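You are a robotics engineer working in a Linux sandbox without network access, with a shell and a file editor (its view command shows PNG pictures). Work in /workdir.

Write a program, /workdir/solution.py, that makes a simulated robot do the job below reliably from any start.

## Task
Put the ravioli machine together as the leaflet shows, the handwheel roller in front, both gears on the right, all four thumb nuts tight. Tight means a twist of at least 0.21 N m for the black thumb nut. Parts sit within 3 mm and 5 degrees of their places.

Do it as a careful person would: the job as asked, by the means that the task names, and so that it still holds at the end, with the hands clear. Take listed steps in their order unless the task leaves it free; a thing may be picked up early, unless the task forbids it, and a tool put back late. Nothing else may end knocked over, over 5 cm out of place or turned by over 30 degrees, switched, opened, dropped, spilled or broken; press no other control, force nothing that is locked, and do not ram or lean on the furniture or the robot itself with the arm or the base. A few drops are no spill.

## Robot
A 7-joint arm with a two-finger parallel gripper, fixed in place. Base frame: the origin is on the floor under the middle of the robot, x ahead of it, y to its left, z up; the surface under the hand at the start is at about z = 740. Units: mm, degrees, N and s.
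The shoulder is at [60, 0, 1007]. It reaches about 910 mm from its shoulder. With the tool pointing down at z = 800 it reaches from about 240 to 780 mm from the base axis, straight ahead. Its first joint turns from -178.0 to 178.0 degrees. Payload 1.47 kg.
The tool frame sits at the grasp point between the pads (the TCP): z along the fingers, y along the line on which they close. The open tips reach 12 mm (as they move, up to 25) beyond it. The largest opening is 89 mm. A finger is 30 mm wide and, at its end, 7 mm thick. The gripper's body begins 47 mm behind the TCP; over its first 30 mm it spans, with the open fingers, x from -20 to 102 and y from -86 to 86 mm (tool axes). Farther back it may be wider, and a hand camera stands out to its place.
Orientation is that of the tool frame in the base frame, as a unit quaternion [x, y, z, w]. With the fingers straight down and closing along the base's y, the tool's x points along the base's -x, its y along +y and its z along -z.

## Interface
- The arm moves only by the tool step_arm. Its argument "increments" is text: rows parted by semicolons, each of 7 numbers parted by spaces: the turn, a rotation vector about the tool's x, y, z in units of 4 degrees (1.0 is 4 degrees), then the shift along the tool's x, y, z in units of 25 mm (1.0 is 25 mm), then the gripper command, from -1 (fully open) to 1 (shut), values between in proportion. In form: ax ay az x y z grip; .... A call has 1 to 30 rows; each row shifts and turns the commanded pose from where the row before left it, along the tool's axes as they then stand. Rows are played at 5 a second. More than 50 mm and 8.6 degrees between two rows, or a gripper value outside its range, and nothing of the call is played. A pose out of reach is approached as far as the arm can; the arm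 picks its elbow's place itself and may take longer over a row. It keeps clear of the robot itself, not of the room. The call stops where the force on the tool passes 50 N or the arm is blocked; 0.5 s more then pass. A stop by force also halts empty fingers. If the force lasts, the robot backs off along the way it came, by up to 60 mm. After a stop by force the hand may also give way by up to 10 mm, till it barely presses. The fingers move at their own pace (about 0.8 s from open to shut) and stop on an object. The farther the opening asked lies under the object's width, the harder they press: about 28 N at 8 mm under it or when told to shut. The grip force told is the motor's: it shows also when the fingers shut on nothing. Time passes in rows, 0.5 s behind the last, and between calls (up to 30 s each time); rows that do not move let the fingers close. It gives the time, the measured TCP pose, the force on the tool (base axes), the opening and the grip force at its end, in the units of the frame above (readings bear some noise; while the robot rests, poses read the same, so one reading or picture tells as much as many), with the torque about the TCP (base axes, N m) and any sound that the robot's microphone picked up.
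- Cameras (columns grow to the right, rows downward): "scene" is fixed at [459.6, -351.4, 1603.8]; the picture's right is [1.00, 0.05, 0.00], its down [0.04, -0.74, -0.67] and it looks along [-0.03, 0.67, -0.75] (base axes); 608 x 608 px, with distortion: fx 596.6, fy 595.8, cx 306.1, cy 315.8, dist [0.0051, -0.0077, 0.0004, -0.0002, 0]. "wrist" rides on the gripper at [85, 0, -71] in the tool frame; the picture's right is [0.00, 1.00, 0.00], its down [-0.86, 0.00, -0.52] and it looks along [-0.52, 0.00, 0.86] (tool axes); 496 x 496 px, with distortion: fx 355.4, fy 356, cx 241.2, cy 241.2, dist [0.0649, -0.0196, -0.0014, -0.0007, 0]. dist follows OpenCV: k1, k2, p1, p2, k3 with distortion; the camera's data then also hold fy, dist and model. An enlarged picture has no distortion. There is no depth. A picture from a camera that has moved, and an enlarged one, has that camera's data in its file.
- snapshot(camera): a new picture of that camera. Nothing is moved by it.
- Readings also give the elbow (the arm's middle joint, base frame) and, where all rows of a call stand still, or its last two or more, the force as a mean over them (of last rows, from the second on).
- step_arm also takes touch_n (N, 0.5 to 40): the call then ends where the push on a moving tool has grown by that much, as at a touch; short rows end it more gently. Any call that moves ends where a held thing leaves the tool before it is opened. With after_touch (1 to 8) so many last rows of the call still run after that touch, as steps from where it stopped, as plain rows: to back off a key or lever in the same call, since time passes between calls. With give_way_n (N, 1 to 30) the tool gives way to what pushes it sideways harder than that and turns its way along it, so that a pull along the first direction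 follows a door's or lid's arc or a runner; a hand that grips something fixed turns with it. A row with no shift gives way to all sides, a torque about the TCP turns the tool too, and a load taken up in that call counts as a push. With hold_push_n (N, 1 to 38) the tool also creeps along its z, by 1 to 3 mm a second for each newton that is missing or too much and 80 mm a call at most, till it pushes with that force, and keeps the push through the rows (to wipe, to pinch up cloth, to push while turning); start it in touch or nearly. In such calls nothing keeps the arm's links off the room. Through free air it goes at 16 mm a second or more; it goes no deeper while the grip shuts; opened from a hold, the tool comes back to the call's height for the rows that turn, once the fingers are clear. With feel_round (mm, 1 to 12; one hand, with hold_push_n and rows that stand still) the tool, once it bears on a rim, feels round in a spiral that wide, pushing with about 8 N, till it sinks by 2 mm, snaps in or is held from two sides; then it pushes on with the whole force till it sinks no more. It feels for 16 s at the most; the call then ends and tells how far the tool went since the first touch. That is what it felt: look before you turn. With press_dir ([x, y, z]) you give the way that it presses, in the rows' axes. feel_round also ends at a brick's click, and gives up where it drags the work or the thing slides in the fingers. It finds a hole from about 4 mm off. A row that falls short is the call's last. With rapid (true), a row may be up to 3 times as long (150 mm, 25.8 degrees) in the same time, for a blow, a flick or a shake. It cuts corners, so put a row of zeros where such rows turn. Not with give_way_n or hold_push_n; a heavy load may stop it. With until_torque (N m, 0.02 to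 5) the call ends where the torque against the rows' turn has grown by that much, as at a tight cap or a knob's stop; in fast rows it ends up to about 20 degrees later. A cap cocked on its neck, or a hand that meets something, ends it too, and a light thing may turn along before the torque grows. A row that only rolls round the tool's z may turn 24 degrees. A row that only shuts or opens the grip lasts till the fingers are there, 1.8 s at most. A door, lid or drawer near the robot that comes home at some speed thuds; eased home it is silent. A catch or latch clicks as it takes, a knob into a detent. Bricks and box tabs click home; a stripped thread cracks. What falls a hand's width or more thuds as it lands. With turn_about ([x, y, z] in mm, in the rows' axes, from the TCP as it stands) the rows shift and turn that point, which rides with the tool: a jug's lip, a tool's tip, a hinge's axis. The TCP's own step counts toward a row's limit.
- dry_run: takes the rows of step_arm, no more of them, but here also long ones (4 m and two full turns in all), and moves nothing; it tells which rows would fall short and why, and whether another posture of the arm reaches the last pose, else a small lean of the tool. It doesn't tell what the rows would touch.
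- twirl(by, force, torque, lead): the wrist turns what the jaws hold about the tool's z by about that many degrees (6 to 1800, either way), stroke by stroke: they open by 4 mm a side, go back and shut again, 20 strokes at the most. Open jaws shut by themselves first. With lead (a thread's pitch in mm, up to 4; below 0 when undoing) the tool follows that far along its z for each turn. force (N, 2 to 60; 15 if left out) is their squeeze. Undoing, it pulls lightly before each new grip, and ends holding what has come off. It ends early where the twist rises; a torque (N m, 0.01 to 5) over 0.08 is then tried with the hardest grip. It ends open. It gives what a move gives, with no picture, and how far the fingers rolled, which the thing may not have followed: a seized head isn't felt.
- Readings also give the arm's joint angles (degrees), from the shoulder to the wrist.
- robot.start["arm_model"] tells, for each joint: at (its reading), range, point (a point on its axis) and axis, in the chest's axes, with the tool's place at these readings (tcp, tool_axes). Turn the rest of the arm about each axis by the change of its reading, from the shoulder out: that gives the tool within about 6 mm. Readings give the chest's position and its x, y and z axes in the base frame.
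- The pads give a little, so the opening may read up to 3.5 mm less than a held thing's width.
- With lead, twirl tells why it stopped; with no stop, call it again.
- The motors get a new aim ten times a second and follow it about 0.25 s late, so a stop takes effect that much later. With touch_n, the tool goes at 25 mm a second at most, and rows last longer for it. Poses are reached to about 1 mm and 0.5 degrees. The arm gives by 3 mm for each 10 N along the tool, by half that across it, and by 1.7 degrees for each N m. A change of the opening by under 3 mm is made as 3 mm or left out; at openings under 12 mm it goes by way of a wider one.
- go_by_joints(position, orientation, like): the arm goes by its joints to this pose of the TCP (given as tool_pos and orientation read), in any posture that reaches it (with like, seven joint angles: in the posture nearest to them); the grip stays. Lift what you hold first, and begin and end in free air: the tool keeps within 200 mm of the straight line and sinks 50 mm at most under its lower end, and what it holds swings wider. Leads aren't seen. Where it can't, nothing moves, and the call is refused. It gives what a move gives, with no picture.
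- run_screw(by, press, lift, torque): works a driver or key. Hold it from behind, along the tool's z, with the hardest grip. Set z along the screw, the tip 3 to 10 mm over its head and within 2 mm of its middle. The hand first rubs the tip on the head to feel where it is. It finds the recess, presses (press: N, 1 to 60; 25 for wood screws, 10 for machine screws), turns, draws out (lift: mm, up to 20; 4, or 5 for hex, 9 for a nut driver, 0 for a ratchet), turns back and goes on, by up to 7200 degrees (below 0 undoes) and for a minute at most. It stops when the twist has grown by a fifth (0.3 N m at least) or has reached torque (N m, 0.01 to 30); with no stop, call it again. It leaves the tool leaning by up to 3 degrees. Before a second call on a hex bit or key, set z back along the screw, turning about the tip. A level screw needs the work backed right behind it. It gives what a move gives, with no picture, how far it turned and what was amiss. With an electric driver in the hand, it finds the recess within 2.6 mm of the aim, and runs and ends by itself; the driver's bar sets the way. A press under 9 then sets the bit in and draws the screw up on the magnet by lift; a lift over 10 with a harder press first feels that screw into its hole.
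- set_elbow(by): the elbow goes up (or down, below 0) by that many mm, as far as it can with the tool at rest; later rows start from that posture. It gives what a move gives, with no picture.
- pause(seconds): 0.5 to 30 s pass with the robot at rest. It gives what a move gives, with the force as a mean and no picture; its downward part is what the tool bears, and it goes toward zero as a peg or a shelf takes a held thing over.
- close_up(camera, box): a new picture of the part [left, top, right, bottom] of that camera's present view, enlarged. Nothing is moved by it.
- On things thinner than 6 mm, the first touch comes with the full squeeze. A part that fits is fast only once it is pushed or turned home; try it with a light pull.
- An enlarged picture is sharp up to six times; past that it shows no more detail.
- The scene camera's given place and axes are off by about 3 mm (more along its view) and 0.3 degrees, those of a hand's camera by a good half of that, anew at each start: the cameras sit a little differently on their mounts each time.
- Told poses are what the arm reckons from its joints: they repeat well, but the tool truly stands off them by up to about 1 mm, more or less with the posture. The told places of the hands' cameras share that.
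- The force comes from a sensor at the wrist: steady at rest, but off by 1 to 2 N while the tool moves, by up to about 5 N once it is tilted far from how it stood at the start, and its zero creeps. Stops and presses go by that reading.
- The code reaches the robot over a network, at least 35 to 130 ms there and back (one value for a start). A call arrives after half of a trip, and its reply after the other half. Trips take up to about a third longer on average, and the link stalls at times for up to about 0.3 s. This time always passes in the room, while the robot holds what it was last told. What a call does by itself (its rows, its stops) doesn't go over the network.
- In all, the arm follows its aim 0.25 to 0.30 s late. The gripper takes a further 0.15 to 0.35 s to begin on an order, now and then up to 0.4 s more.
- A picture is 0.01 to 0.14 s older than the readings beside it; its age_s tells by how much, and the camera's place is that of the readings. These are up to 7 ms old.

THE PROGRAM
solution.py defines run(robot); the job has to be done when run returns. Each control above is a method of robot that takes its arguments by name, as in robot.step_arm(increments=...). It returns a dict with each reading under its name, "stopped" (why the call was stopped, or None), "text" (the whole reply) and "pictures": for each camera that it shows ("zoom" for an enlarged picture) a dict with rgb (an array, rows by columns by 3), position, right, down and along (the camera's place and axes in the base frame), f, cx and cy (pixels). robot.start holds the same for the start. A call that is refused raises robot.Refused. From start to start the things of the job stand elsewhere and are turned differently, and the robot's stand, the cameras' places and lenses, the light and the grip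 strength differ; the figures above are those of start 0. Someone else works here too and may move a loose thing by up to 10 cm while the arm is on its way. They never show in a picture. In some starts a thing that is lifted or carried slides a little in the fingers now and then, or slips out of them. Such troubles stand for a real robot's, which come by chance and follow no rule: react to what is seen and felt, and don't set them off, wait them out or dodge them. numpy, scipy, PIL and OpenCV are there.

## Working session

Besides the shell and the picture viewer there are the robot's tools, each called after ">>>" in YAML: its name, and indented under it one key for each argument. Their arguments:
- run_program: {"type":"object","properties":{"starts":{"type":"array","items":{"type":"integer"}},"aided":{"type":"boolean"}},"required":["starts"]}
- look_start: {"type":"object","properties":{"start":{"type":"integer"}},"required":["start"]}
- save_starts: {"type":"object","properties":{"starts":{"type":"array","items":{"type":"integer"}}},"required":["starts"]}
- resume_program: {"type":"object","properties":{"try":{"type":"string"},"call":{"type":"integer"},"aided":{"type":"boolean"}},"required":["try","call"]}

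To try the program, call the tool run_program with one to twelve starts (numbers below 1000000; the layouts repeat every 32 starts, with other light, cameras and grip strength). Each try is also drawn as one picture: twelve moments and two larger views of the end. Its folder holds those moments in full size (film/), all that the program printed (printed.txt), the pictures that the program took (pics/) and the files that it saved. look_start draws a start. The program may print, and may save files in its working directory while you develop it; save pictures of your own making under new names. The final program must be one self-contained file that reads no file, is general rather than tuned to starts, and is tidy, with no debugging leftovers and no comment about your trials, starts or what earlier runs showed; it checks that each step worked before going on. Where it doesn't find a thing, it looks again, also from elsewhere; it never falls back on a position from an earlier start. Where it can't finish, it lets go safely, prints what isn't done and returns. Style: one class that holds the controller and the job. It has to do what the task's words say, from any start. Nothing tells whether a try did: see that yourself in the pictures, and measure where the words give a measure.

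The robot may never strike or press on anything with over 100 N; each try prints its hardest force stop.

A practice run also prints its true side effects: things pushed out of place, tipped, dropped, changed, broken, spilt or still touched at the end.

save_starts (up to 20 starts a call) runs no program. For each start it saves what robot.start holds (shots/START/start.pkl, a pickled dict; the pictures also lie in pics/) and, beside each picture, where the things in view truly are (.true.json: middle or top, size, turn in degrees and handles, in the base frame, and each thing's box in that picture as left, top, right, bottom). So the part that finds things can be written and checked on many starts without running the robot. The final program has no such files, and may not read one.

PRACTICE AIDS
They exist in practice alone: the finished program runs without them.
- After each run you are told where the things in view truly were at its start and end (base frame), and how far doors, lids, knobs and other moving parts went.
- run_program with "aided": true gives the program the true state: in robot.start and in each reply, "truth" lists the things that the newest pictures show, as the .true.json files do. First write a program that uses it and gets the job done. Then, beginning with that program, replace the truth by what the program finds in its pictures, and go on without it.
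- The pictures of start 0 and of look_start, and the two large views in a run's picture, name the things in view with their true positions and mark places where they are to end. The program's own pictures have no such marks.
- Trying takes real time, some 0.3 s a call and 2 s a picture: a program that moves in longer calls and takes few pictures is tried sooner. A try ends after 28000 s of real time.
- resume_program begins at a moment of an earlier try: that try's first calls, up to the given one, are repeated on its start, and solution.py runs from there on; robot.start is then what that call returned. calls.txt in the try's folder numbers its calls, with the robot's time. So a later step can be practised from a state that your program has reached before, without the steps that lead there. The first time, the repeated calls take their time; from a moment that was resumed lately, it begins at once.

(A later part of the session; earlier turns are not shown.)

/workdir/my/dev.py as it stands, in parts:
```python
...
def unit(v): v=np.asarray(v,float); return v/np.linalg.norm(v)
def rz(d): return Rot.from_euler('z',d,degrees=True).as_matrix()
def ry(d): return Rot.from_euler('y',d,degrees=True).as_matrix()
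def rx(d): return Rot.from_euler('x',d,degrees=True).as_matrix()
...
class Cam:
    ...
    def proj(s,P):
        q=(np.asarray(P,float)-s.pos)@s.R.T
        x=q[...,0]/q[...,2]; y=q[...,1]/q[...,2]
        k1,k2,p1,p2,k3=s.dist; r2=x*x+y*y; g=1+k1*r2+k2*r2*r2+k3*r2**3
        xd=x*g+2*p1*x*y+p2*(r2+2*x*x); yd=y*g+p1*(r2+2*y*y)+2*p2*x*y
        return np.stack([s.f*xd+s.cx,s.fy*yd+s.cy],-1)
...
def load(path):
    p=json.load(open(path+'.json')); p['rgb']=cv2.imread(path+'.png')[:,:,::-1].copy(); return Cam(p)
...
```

View /workdir/my/a.png

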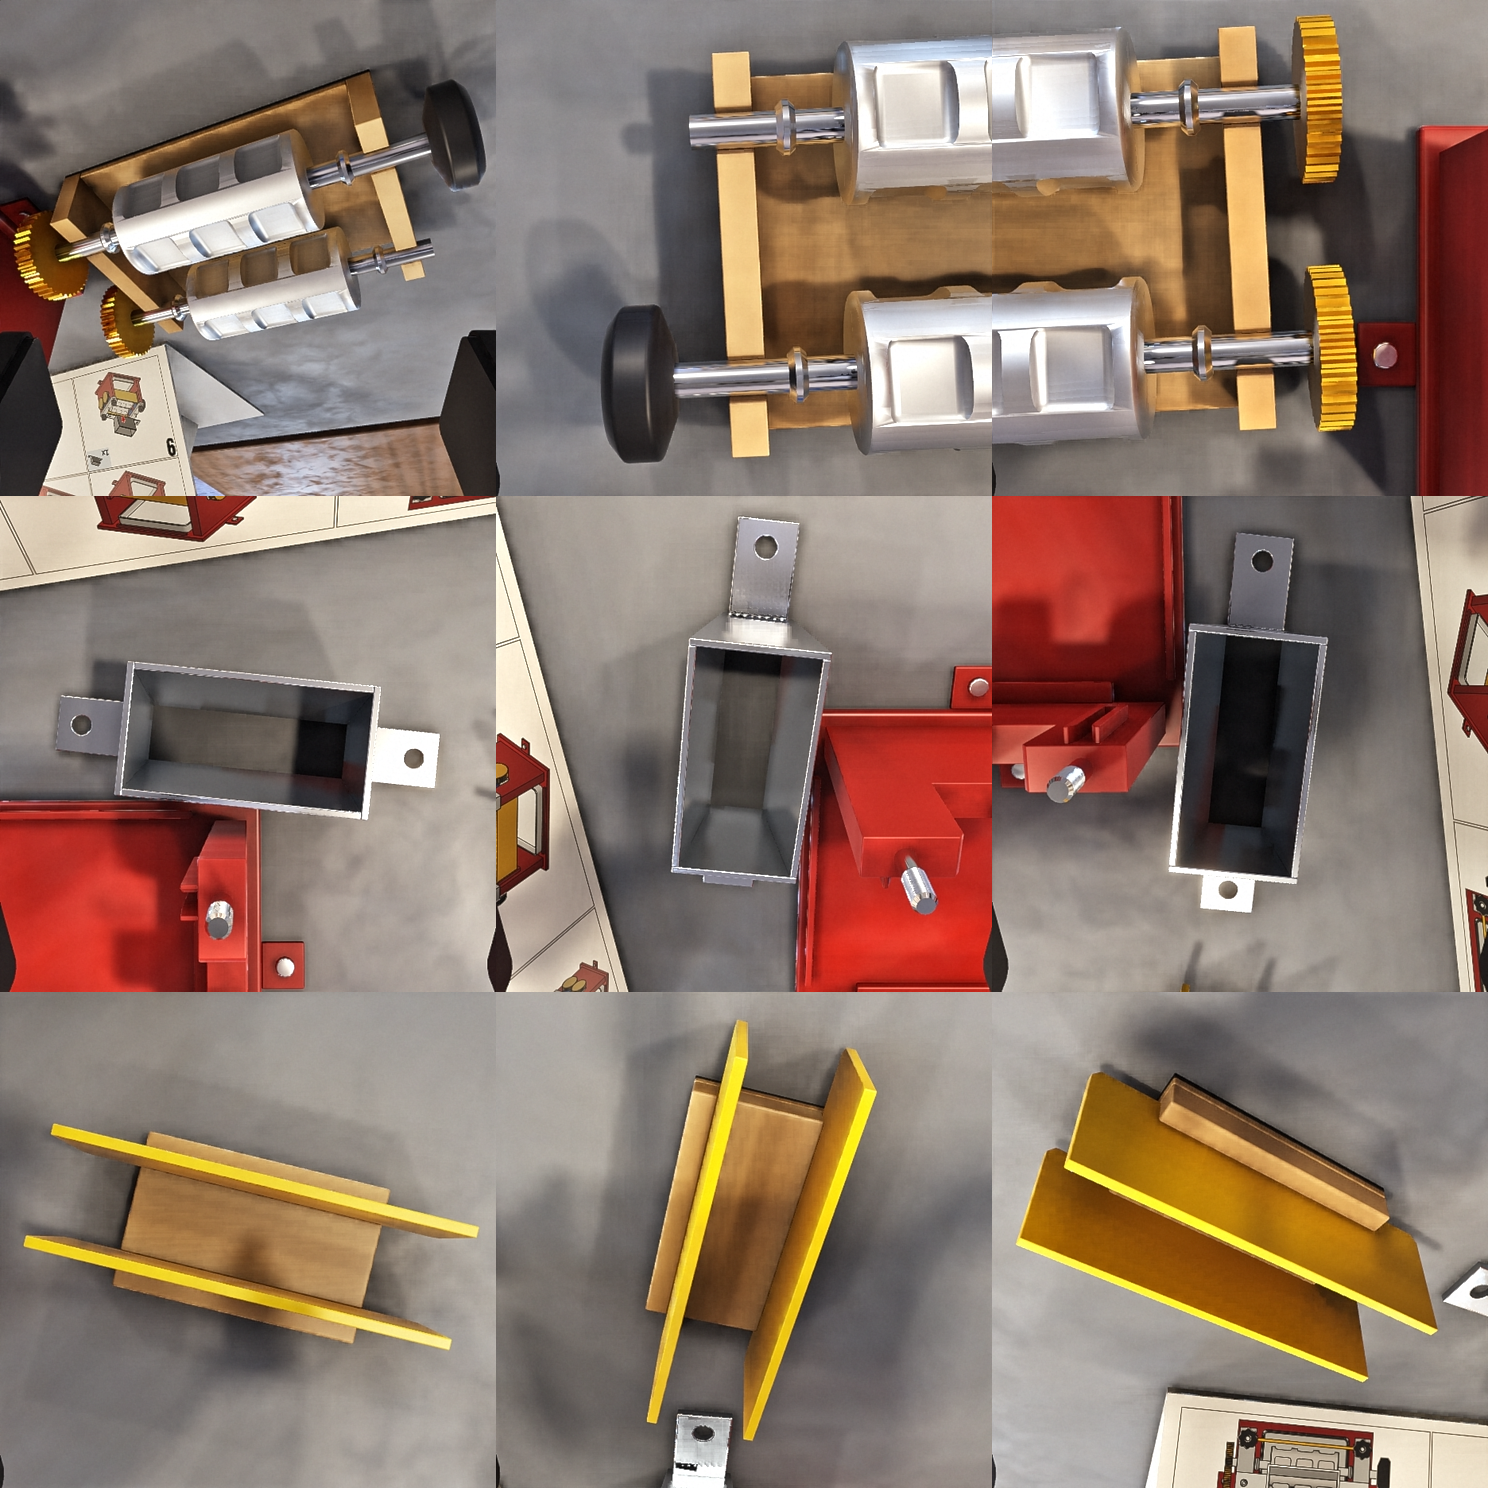

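View /workdir/my/b.png

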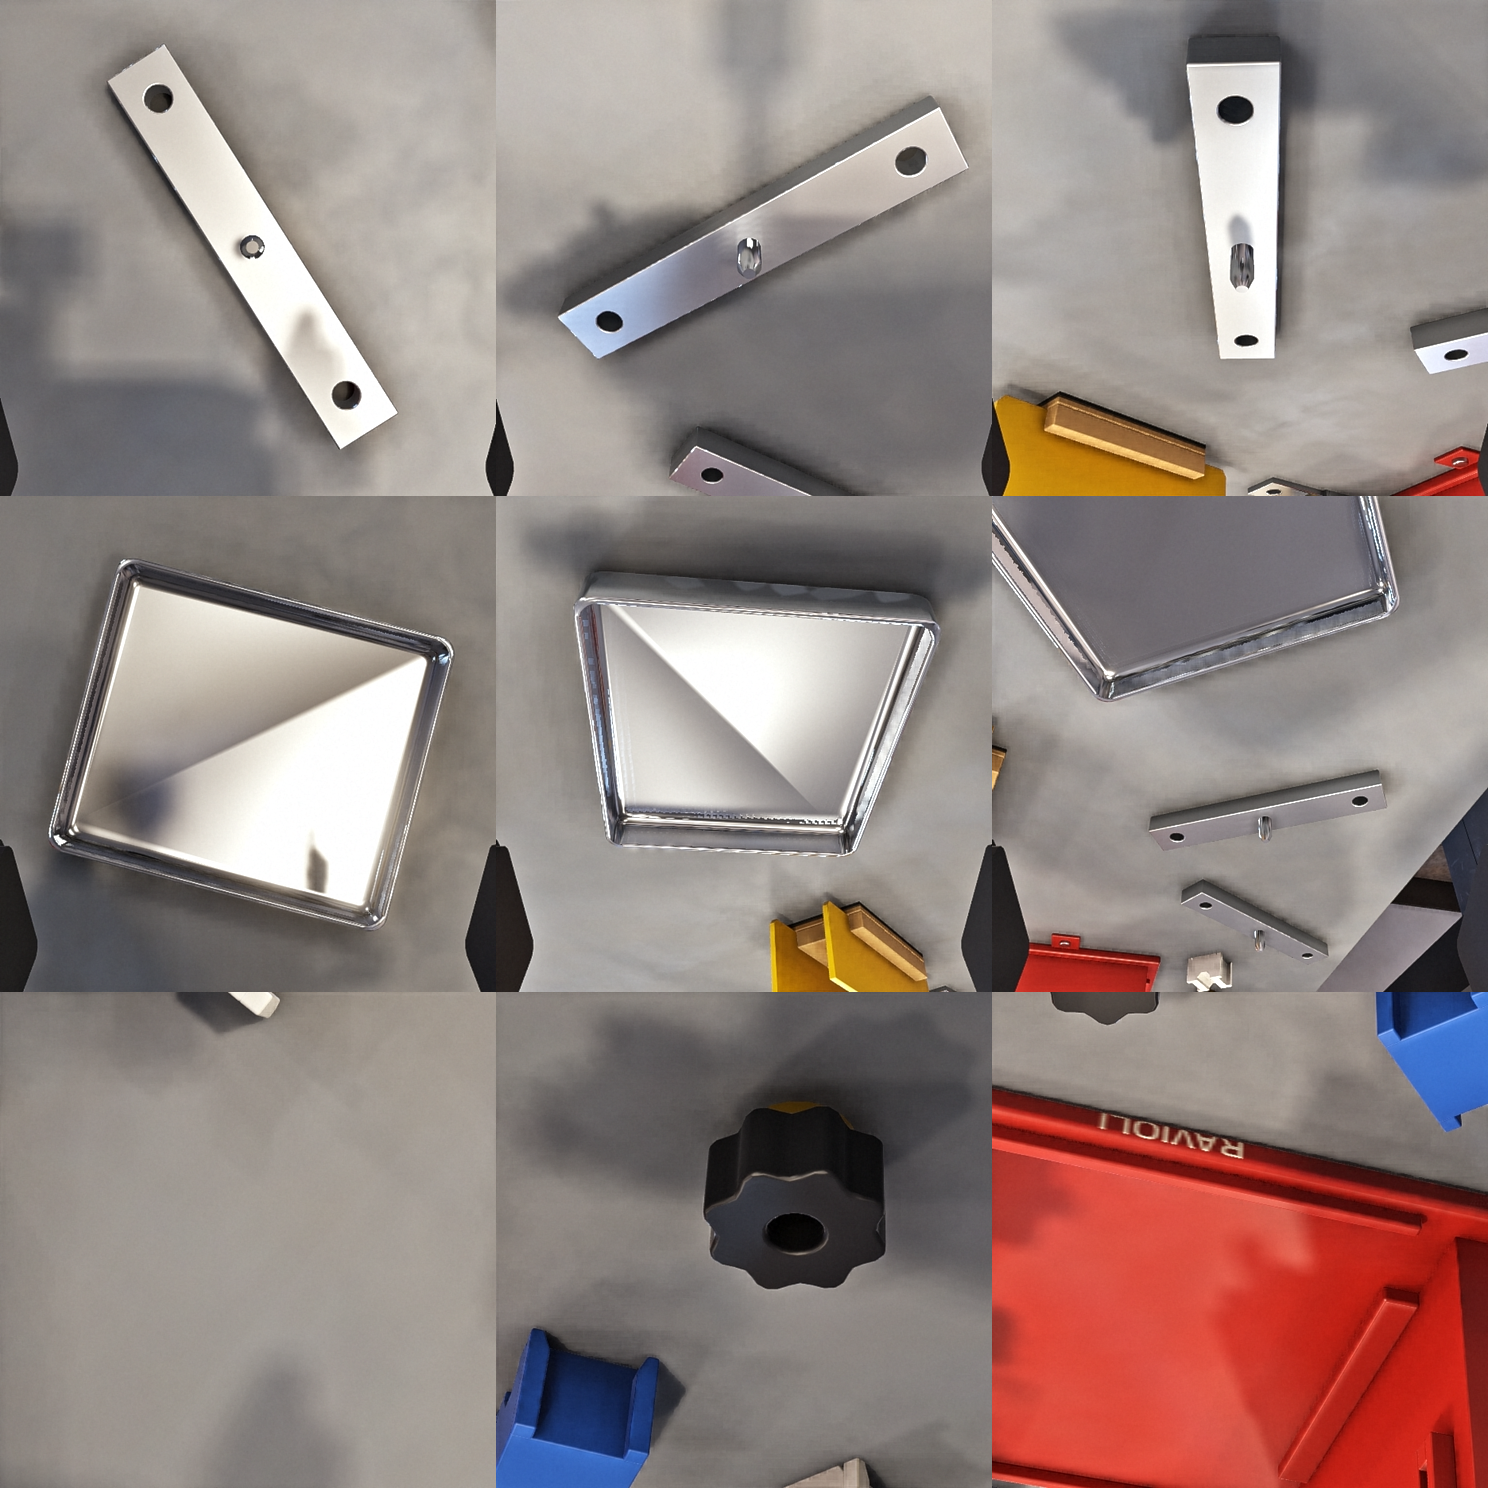

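```bash
cd /workdir && cat > my/fit.py <<'EOF'
"""dev-only parametric edge fitter for measuring dimensions"""
from dev import *
from scipy.ndimage import map_coordinates, gaussian_filter
import copy
def poly(pts,closed=True):
    pts=np.asarray(pts,float); q=np.roll(pts,-1,0)
    s=np.stack([pts,q],1); return s if closed else s[:-1]
def prism(prof,axis,a,b,lateral=True):
    def lift(t):
        P=np.asarray(prof,float); return np.insert(P,axis,t,axis=1)
    A,B=lift(a),lift(b)
    out=[poly(A),poly(B)]
    if lateral: out.append(np.stack([A,B],1))
    return np.concatenate(out)
def boxe(x0,x1,y0,y1,z0,z1): return prism([(x0,y0),(x1,y0),(x1,y1),(x0,y1)],2,z0,z1)
def circle(c,r,axis,n=24):
    t=np.linspace(0,2*np.pi,n,endpoint=False); k=1/np.cos(np.pi/n)**0.5
    P=np.insert(np.c_[np.cos(t),np.sin(t)]*r*k,axis,0,axis=1)+c
    return poly(P)
def sil(a,b,r,eye,r2=None):
    a=np.array(a,float);b=np.array(b,float);u=unit(b-a);e=eye-a;e=e-u*(e@u);d=np.linalg.norm(e);e/=d;w=np.cross(u,e)
    r2=r if r2 is None else r2
    out=[]
    for s in(1,-1):
        n=e*r/d+s*w*np.sqrt(1-(r/d)**2); out.append([a+n*r,b+n*r2])
    return np.array(out)
def mirror(S,ax):
    T=S.copy(); T[...,ax]*=-1; return np.concatenate([S,T])
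def hidden(P,eye,boxes,eps=0.4):
    if not len(boxes): return np.zeros(len(P),bool)
    B=np.array(boxes,float).reshape(-1,3,2); B=np.sort(B,2); lo=B[:,:,0]+eps; hi=B[:,:,1]-eps
    d=(eye-P)[:,None,:]+1e-9
    t0=(lo-P[:,None])/d; t1=(hi-P[:,None])/d
    tn=np.minimum(t0,t1).max(2); tf=np.maximum(t0,t1).min(2)
    return ((tn<tf)&(tf>0)&(tn<1)).any(1)
def fixcam(c,he):
    c2=copy.copy(c); c2.pos=c.pos+c.R.T@he[:3]; c2.R=Rot.from_rotvec(np.radians(he[3:6])).as_matrix().T@c.R; return c2
def measure(img,uv,n,rad,sig):
    t=np.c_[-n[:,1],n[:,0]]
    s=np.arange(-rad-1,rad+1.01,0.5)
    prof=0
    for k in(-1.5,0,1.5):
        q=uv[:,None]+n[:,None]*s[None,:,None]+t[:,None]*k
        prof=prof+cv2.remap(img,q[...,0].astype('f4'),q[...,1].astype('f4'),cv2.INTER_LINEAR,borderMode=cv2.BORDER_REPLICATE)/3
    g=np.linalg.norm(prof[:,2:]-prof[:,:-2],axis=2); s=s[1:-1]
    pk=(g[:,1:-1]>=g[:,2:])&(g[:,1:-1]>g[:,:-2])
    sc=np.where(pk,np.sqrt(g[:,1:-1])*np.exp(-0.5*(s[1:-1]/sig)**2),0)
    i=sc.argmax(1)+1; r=np.arange(len(uv))
    a,b,c=g[r,i-1],g[r,i],g[r,i+1]
    off=s[i]+0.5*0.5*(a-c)/np.minimum(a-2*b+c,-1e-6)
    return off,np.where(sc.max(1)>0,b,0)
def fit(model,par,free,cams,he,free_he=False,rads=(8,5,3,2,2),percam=0.0,step=3.0,verbose=True,draw=None,half=-0.5):
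    par=dict(par); he=np.array(he,float); pc=np.zeros((len(cams),6))
    imgs=[cv2.GaussianBlur(c.rgb.astype('f4'),(0,0),0.8) for c in cams]
    def pts(par,c,idx=None):
        R=rz(par['yaw'])@ry(par.get('pitch',0))@rx(par.get('roll',0)); o=np.array([par['x'],par['y'],par['z']])
        eye=R.T@(c.pos-o)
        S,boxes=model(par,eye)
        if idx is None:
            L=np.linalg.norm(S[:,1]-S[:,0],axis=1); n=np.maximum(1,np.round(L/step)).astype(int)
            k=np.repeat(np.arange(len(S)),n); f=np.concatenate([(np.arange(m)+.5)/m for m in n])
            P=S[k,0]+(S[k,1]-S[k,0])*f[:,None]
            v=~hidden(P,eye,boxes)
            uv=c.proj(P@R.T+o)+half; H=c.rgb.shape[0]
            v&=(uv>6).all(1)&(uv<H-7).all(1)&(((P@R.T+o-c.pos)@c.R[2])>20)
            idx=(k[v],f[v])
        k,f=idx; d=S[k,1]-S[k,0]; P=S[k,0]+d*f[:,None]
        uv=c.proj(P@R.T+o)+half; t=c.proj((P+d*0.01)@R.T+o)+half-uv; t/=np.linalg.norm(t,axis=1,keepdims=True)+1e-12
        return uv,np.c_[-t[:,1],t[:,0]],idx
    nf=len(free); NV=nf+6+6*len(cams)
    for it,rad in enumerate(rads):
        Js=[];rs=[];ws=[];dbg=[]
        for ci,(c0,img) in enumerate(zip(cams,imgs)):
            c=fixcam(c0,he+pc[ci]); uv,n,idx=pts(par,c)
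            if not len(uv): dbg.append((uv,n,uv[:,0],uv[:,0])); continue
            off,g=measure(img,uv,n,rad,rad*0.7)
            J=np.zeros((len(uv),NV))
            for j,k in enumerate(free):
                p2=dict(par); p2[k]+=0.01; J[:,j]=((pts(p2,c,idx)[0]-uv)*n).sum(1)/0.01
            for j in range(6):
                h=he+pc[ci]; h[j]+=0.01; J[:,nf+6+6*ci+j]=J[:,nf+j]=((pts(par,fixcam(c0,h),idx)[0]-uv)*n).sum(1)/0.01
            Js.append(J);rs.append(off);ws.append(np.clip((g-1.5)/8,0,1));dbg.append((uv,n,off,g))
        J=np.vstack(Js);r=np.concatenate(rs);w0=np.concatenate(ws)
        lam=np.r_[np.full(nf,0.05),np.full(6,0.0 if free_he else 1e9)+[.3,.3,.3,20,20,20],np.tile(np.array([1,1,1,100,100,100])*(20/percam**2 if percam else 1e9),len(cams))]
        x0=np.r_[np.zeros(nf),he if free_he else np.zeros(6),pc.ravel()]
        x=np.zeros(NV)
        for k in range(8):
            e=r-J@x; w=w0/(1+(e/max(0.35,rad*0.6**k*0.5))**2)
            A=J.T@(J*w[:,None])+np.diag(lam); x=np.linalg.solve(A,J.T@(w*r)-lam*x0)
        for j,k in enumerate(free): par[k]+=x[j]
        he+=x[nf:nf+6]; pc+=x[nf+6:].reshape(-1,6)
    if verbose:
        sd=np.sqrt(np.diag(np.linalg.inv(A)))
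        print('med|e|',np.median(np.abs(e[w0>.5])).round(2),'n',len(e),'he',he)
        print(' '.join(f'{k}={par[k]:.2f}(±{sd[j]:.2f})' for j,k in enumerate(free)))
        if percam: print(pc)
    if draw:
        tiles=[]
        for c,(uv,n,off,g) in zip(cams,dbg):
            im=cv2.resize(c.rgb,None,fx=1.5,fy=1.5,interpolation=cv2.INTER_CUBIC)
            for u,o,gg in zip(uv,off,g):
                cv2.circle(im,tuple(np.round(((u+.5)*1.5-.5)*16).astype(int)),14,(0,255,0) if abs(o)<1 and gg>3 else (0,255,255),-1,cv2.LINE_AA,4)
            tiles.append(cv2.resize(im,(744,744)))
        while len(tiles)%2: tiles.append(np.zeros_like(tiles[0]))
        cv2.imwrite(draw,np.vstack([np.hstack(tiles[i:i+2]) for i in range(0,min(4,len(tiles)),2)])[:,:,::-1])
    return par,he
def V(*ids,run='005_start6'):
    import glob
    return [load(glob.glob(f'/workdir/runs/{run}/v{i:02d}_*.png')[0][:-4]) for i in ids]
EOF
cat > my/f_frame.py <<'EOF'
from fit import *
def frame(p,eye):
    g=type('g',(),p)
    half=[(g.py,g.bt),(g.py,g.H),(g.yc+g.w/2+g.cy,g.H),(g.yc+g.w/2,g.H-g.cz),(g.yc+g.w/2,g.zs),(g.yc-g.w/2,g.zs),(g.yc-g.w/2,g.H-g.cz),(g.yc-g.w/2-g.cy,g.H)]
    prof=half+[(-y,z) for y,z in half[::-1]]
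    S=[mirror(prism(prof,0,g.xi,g.xo),0),boxe(-g.bx,g.bx,-g.by,g.by,0,g.bt)]
    B=[(-g.bx,g.bx,-g.by,g.by,-5,g.bt)]
    for s in(1,-1):
        B+=[(s*g.xi,s*g.xo,-g.py,g.py,0,g.zs),(s*g.xi,s*g.xo,-g.yc+g.w/2+.5,g.yc-g.w/2-.5,0,g.H)]
        for t in(1,-1):
            B+=[(s*g.xi,s*g.xo,t*(g.yc+g.w/2+.5),t*g.py,0,g.H)]
            c=np.array([s*g.sx,t*g.sy,0])
            S+=[sil(c+[0,0,g.H+13],c+[0,0,g.sh-2],g.sr,eye),circle(c+[0,0,g.sh],g.st,2,12)]
            B+=[(c[0]-3.3,c[0]+3.3,c[1]-3.3,c[1]+3.3,0,g.sh-1)]
            for u in(1,-1):
                y0=t*g.gy+u*g.gw/2; y1=t*g.gy+u*g.go/2
                S+=[boxe(s*g.gx,s*g.xi,y0,y1,g.gz,g.gt)]; B+=[(s*g.gx,s*g.xo,y0,y1,g.gz,g.gt)]
        b=(s*g.rx0,s*g.rx1,-g.rxl,g.rxl,g.bt,g.rh); S+=[boxe(*b)];B+=[b]
        b=(-g.ryl,g.ryl,s*g.ry0,s*g.ry1,g.bt,g.rh); S+=[boxe(*b)];B+=[b]
    return np.concatenate(S),B
par=dict(x=548,y=55,z=740,yaw=-90,py=75,bt=8,H=118,yc=25,w=25,cy=1.5,cz=4,zs=74,xi=77,xo=93,bx=100,by=84,sx=85,sy=62,sh=146,sr=4,st=2.8,gy=58,gw=5,go=11,gx=71,gz=60,gt=112,rx0=66,rx1=70,rxl=48,rh=13,ryl=62,ry0=76,ry1=80)
if __name__=='__main__':
    cams=[load('/workdir/runs/004_start6/pics/%03d_zoom'%i) for i in (9,14,19,24)]
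    par,he=fit(frame,par,['x','y','yaw'],cams,np.zeros(6),rads=(14,10,6),draw='/workdir/my/a.png')
EOF
cd my && python3 f_frame.py
```

```text
med|e| 1.36 n 6842 he [ 0. -0. -0. -0.  0.  0.]
x=550.06(±0.02) y=49.64(±0.02) yaw=-89.82(±0.01)
```

View /workdir/my/a.png

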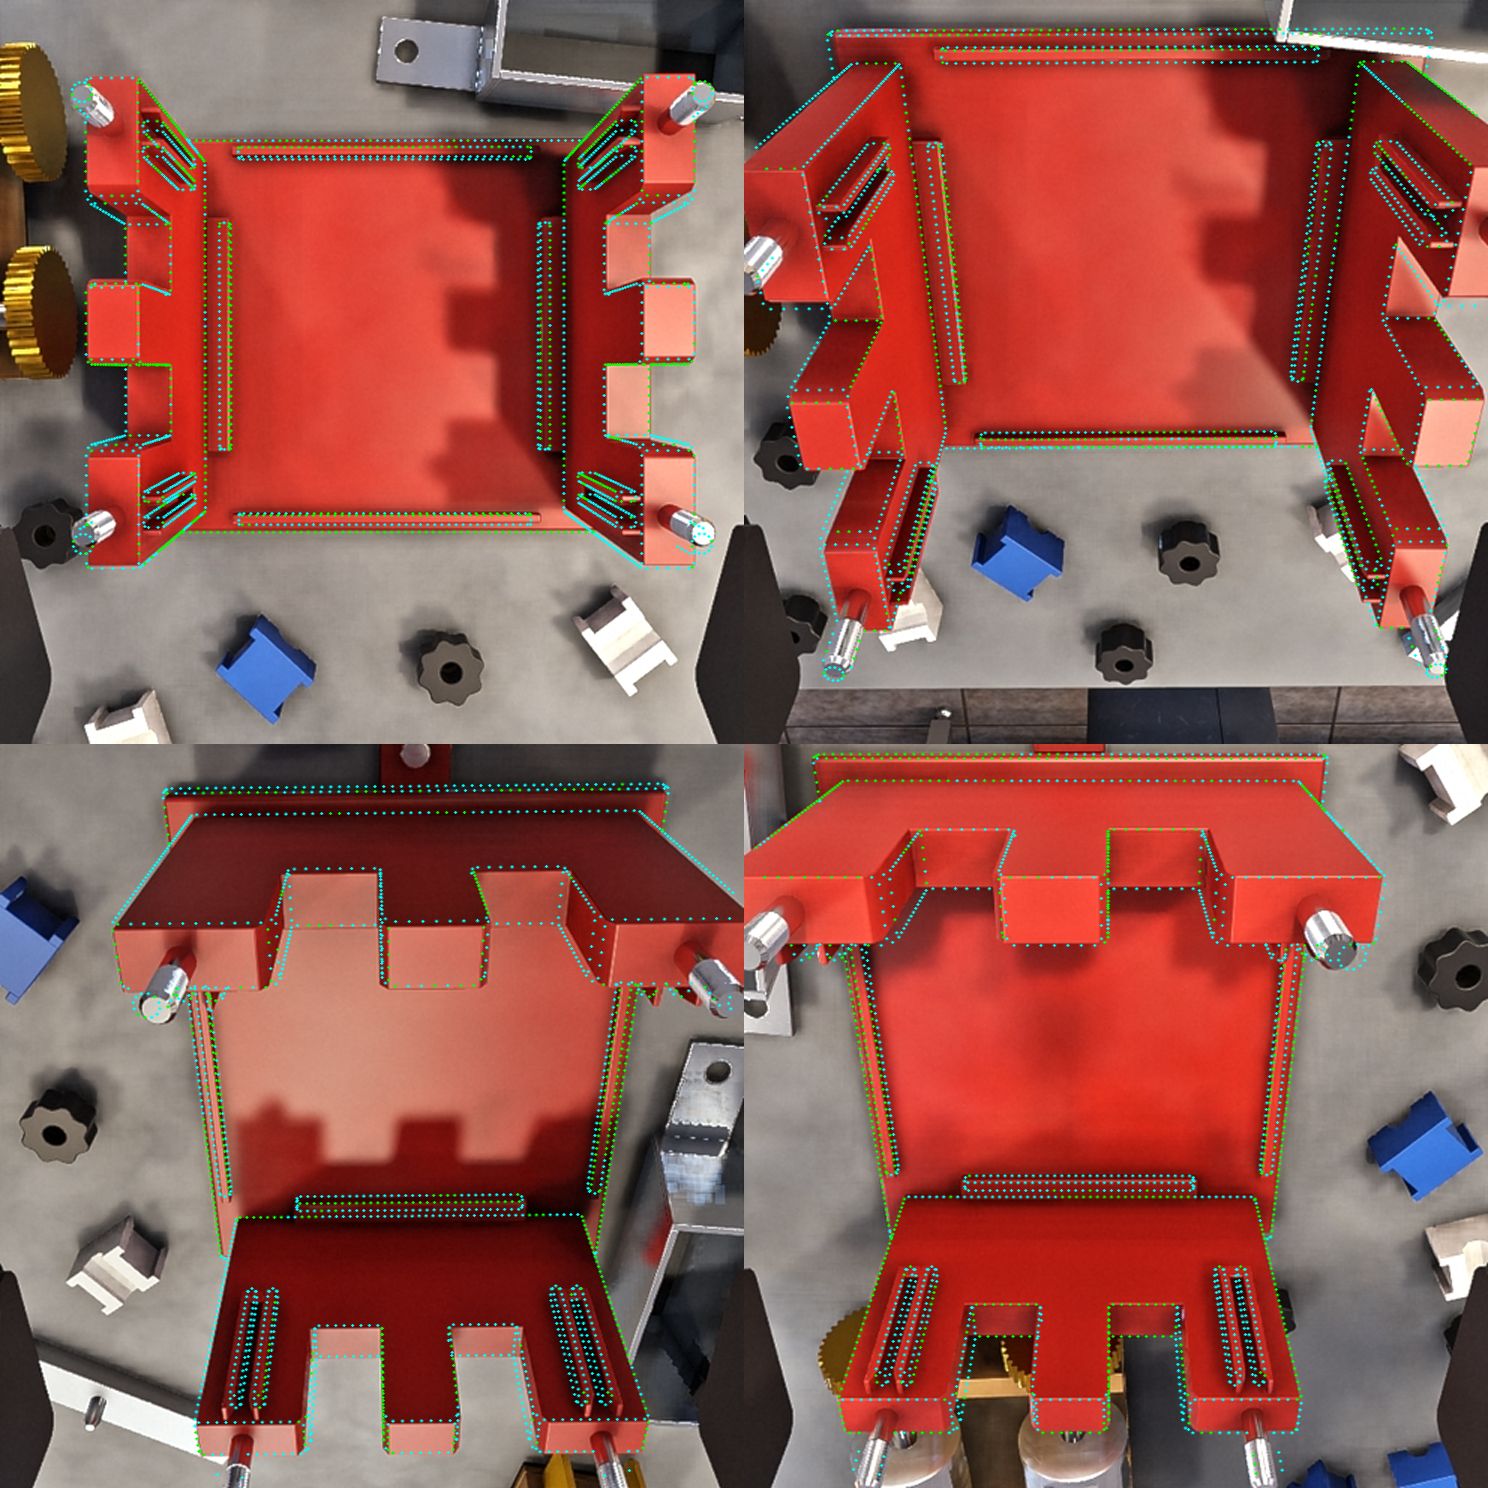

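```bash
cd /workdir/my && cat > t1.py <<'EOF'
from f_frame import *
# pixel convention: compare zoom with snapshot
for a,b in ((8,9),(13,14),(18,19)):
    s=load('/workdir/runs/004_start6/pics/%03d_wrist'%a); z=load('/workdir/runs/004_start6/pics/%03d_zoom'%b)
    yy,xx=np.mgrid[0:496,0:496].astype(float)
    d=np.stack([(xx-z.cx)/z.f,(yy-z.cy)/z.f,np.ones_like(xx)],-1)@z.R
    uv=s.proj(s.pos+d*100).astype('f4')
    w=cv2.remap(s.rgb,uv[...,0],uv[...,1],cv2.INTER_CUBIC)
    g=lambda i:cv2.GaussianBlur(i[...,1].astype('f4'),(0,0),1.5)
    M=np.eye(2,3,dtype='f4'); cc,M=cv2.findTransformECC(g(z.rgb),g(w),M,cv2.MOTION_AFFINE); print(z.f/s.f,cc,(M@[248,248,1]-248),M[:,:2].ravel()*100)
cams=[load('/workdir/runs/004_start6/pics/%03d_zoom'%i) for i in (9,14,19,24)]+V(0,1,2,3,4,5,6,7,8,9)
par.update(x=550,y=50,sy=60,gy=56,w=25)
par,he=fit(frame,par,['x','y','yaw'],cams,np.zeros(6),True,rads=(10,6,4))
fr=[k for k in par if k!='z']
par,he=fit(frame,par,fr,cams,he,True,rads=(6,4,3,3))
par,he=fit(frame,par,fr,cams,he,True,rads=(3,2,2),percam=0.5,draw='a.png')
pickle.dump((par,he),open('frame.pkl','wb'))
EOF
python3 t1.py
```

```text
1.6710748452447945 0.9957865610270002 [-0.22 -0.31] [99.98 -0.02 -0.01 99.98]
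1.670793472144063 0.9960102693272822 [-0.32 -0.23] [100.03   0.02   0.04 100.02]
1.670793472144063 0.9942039074449961 [-0.15 -0.19] [100.01  -0.03  -0.03 100.  ]
med|e| 0.84 n 21008 he [ 1.49 -0.99 -0.4  -0.13 -0.24  0.25]
x=550.27(±0.01) y=49.39(±0.01) yaw=-90.05(±0.01)
med|e| 0.41 n 21325 he [ 0.83  0.88 -2.28  0.07 -0.11  0.21]
x=550.17(±0.01) y=49.40(±0.01) yaw=-89.99(±0.01) py=74.95(±0.03) bt=11.71(±0.07) H=119.76(±0.05) yc=26.55(±0.02) w=26.95(±0.03) cy=1.89(±0.03) cz=2.54(±0.21) zs=75.78(±0.06) xi=77.24(±0.03) xo=92.97(±0.03) bx=100.09(±0.04) by=83.72(±0.04) sx=85.12(±0.04) sy=60.12(±0.04) sh=148.01(±0.08) sr=4.00(±0.04) st=3.04(±0.03) gy=55.84(±0.02) gw=3.51(±0.04) go=13.30(±0.06) gx=71.15(±0.04) gz=62.12(±0.18) gt=113.26(±0.13) rx0=66.77(±0.05) rx1=66.76(±0.05) rxl=49.64(±0.10) rh=12.17(±0.07) ryl=61.90(±0.17) ry0=77.09(±0.03) ry1=80.40(±0.03)
med|e| 0.29 n 20283 he [ 0.85  0.4  -1.71  0.02 -0.12  0.2 ]
x=550.21(±0.04) y=49.54(±0.04) yaw=-89.98(±0.03) py=74.87(±0.05) bt=11.90(±0.14) H=119.37(±0.13) yc=26.51(±0.02) w=26.94(±0.03) cy=1.92(±0.03) cz=2.27(±0.15) zs=75.47(±0.13) xi=77.19(±0.05) xo=92.94(±0.06) bx=99.85(±0.07) by=83.31(±0.06) sx=85.05(±0.06) sy=60.04(±0.05) sh=147.57(±0.15) sr=4.01(±0.03) st=3.01(±0.03) gy=55.80(±0.04) gw=3.52(±0.04) go=13.40(±0.06) gx=71.14(±0.05) gz=61.73(±0.21) gt=112.75(±0.18) rx0=67.60(±0.27) rx1=67.60(±0.27) rxl=49.64(±0.09) rh=12.11(±0.15) ryl=61.45(±0.18) ry0=76.92(±0.05) ry1=80.33(±0.06)
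[[-0.06  0.07  0.1  -0.   -0.   -0.  ]
 [-0.25 -0.12 -0.01  0.01 -0.01 -0.  ]
 [ 0.06 -0.13  0.05  0.01  0.    0.01]
 [-0.08  0.27  0.03 -0.02 -0.   -0.  ]
 [-0.1   0.09  0.06 -0.01 -0.01 -0.  ]
 [ 0.07 -0.17  0.08  0.01  0.   -0.01]
 [ 0.14 -0.08 -0.03  0.01  0.01  0.  ]
 [ 0.06  0.06 -0.12 -0.    0.    0.  ]
 [ 0.12 -0.18 -0.13  0.01  0.01  0.  ]
 [-0.08 -0.12 -0.2   0.01 -0.    0.  ]
 [ 0.05  0.03  0.11  0.   -0.    0.  ]
 [ 0.31  0.17  0.05 -0.01  0.02  0.  ]
 [ 0.05  0.06  0.04 -0.   -0.   -0.  ]
 [-0.28  0.04 -0.02 -0.   -0.01  0.  ]]
```

```bash
cd /workdir/my && cat >> fit.py <<'EOF'
def rect(c,par,he,axis,val,r0,r1,scale=6,grid=5,half=-0.5):
    "rectify onto the plane axis=val of the part; r0,r1 ranges of the other two axes"
    c=fixcam(c,np.asarray(he,float))
    R=rz(par['yaw'])@ry(par.get('pitch',0))@rx(par.get('roll',0)); o=np.array([par['x'],par['y'],par['z']])
    a=np.arange(r0[0],r0[1],1/scale); b=np.arange(r1[1],r1[0],-1/scale)
    A,B=np.meshgrid(a,b); P=np.insert(np.stack([A,B],-1),axis,val,axis=2)
    uv=(c.proj(P@R.T+o)+half).astype('f4')
    im=cv2.remap(c.rgb,uv[...,0],uv[...,1],cv2.INTER_CUBIC)
    im=(255*(im/255.)**0.7).astype('u1')
    ov=im.copy()
    for v in np.arange(np.ceil(r0[0]/grid)*grid,r0[1],grid):
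        x=int(round((v-r0[0])*scale)); cv2.line(ov,(x,0),(x,9999),(0,255,255),1); cv2.putText(im,'%g'%v,(x+2,12),0,0.4,(255,255,255),1)
    for v in np.arange(np.ceil(r1[0]/grid)*grid,r1[1],grid):
        y=int(round((r1[1]-v)*scale)); cv2.line(ov,(0,y),(9999,y),(0,255,255),1); cv2.putText(im,'%g'%v,(2,y-2),0,0.4,(255,255,255),1)
    return cv2.addWeighted(im,0.7,ov,0.3,0)
def show(ims,name='a.png',vert=False):
    if vert:
        w=max(i.shape[1] for i in ims); M=np.vstack([np.pad(i,((0,4),(0,w-i.shape[1]),(0,0))) for i in ims])
    else:
        h=max(i.shape[0] for i in ims); M=np.hstack([np.pad(i,((0,h-i.shape[0]),(0,4),(0,0))) for i in ims])
    cv2.imwrite('/workdir/my/'+name,M[:,:,::-1]); return M
EOF
cat > t1.py <<'EOF'
from f_frame import *
par,he=pickle.load(open('frame.pkl','rb'))
c8,c7,c6=V(8,7,6)
A=show([rect(c8,par,he,0,71,(35,80),(55,125),9),rect(c8,par,he,0,77,(5,50),(65,125),9),rect(c7,par,he,2,118,(-100,-60),(35,80),14)])
c=load('/workdir/runs/004_start6/pics/009_zoom')
B=show([rect(c,par,he,2,17,(-90,90),(-90,90),4,10),rect(V(37)[0],par,he,2,17,(-10,90),(-95,-10),7,5)])
show([A,B],vert=True)
EOF
python3 t1.py
```

```text
(no output)
```

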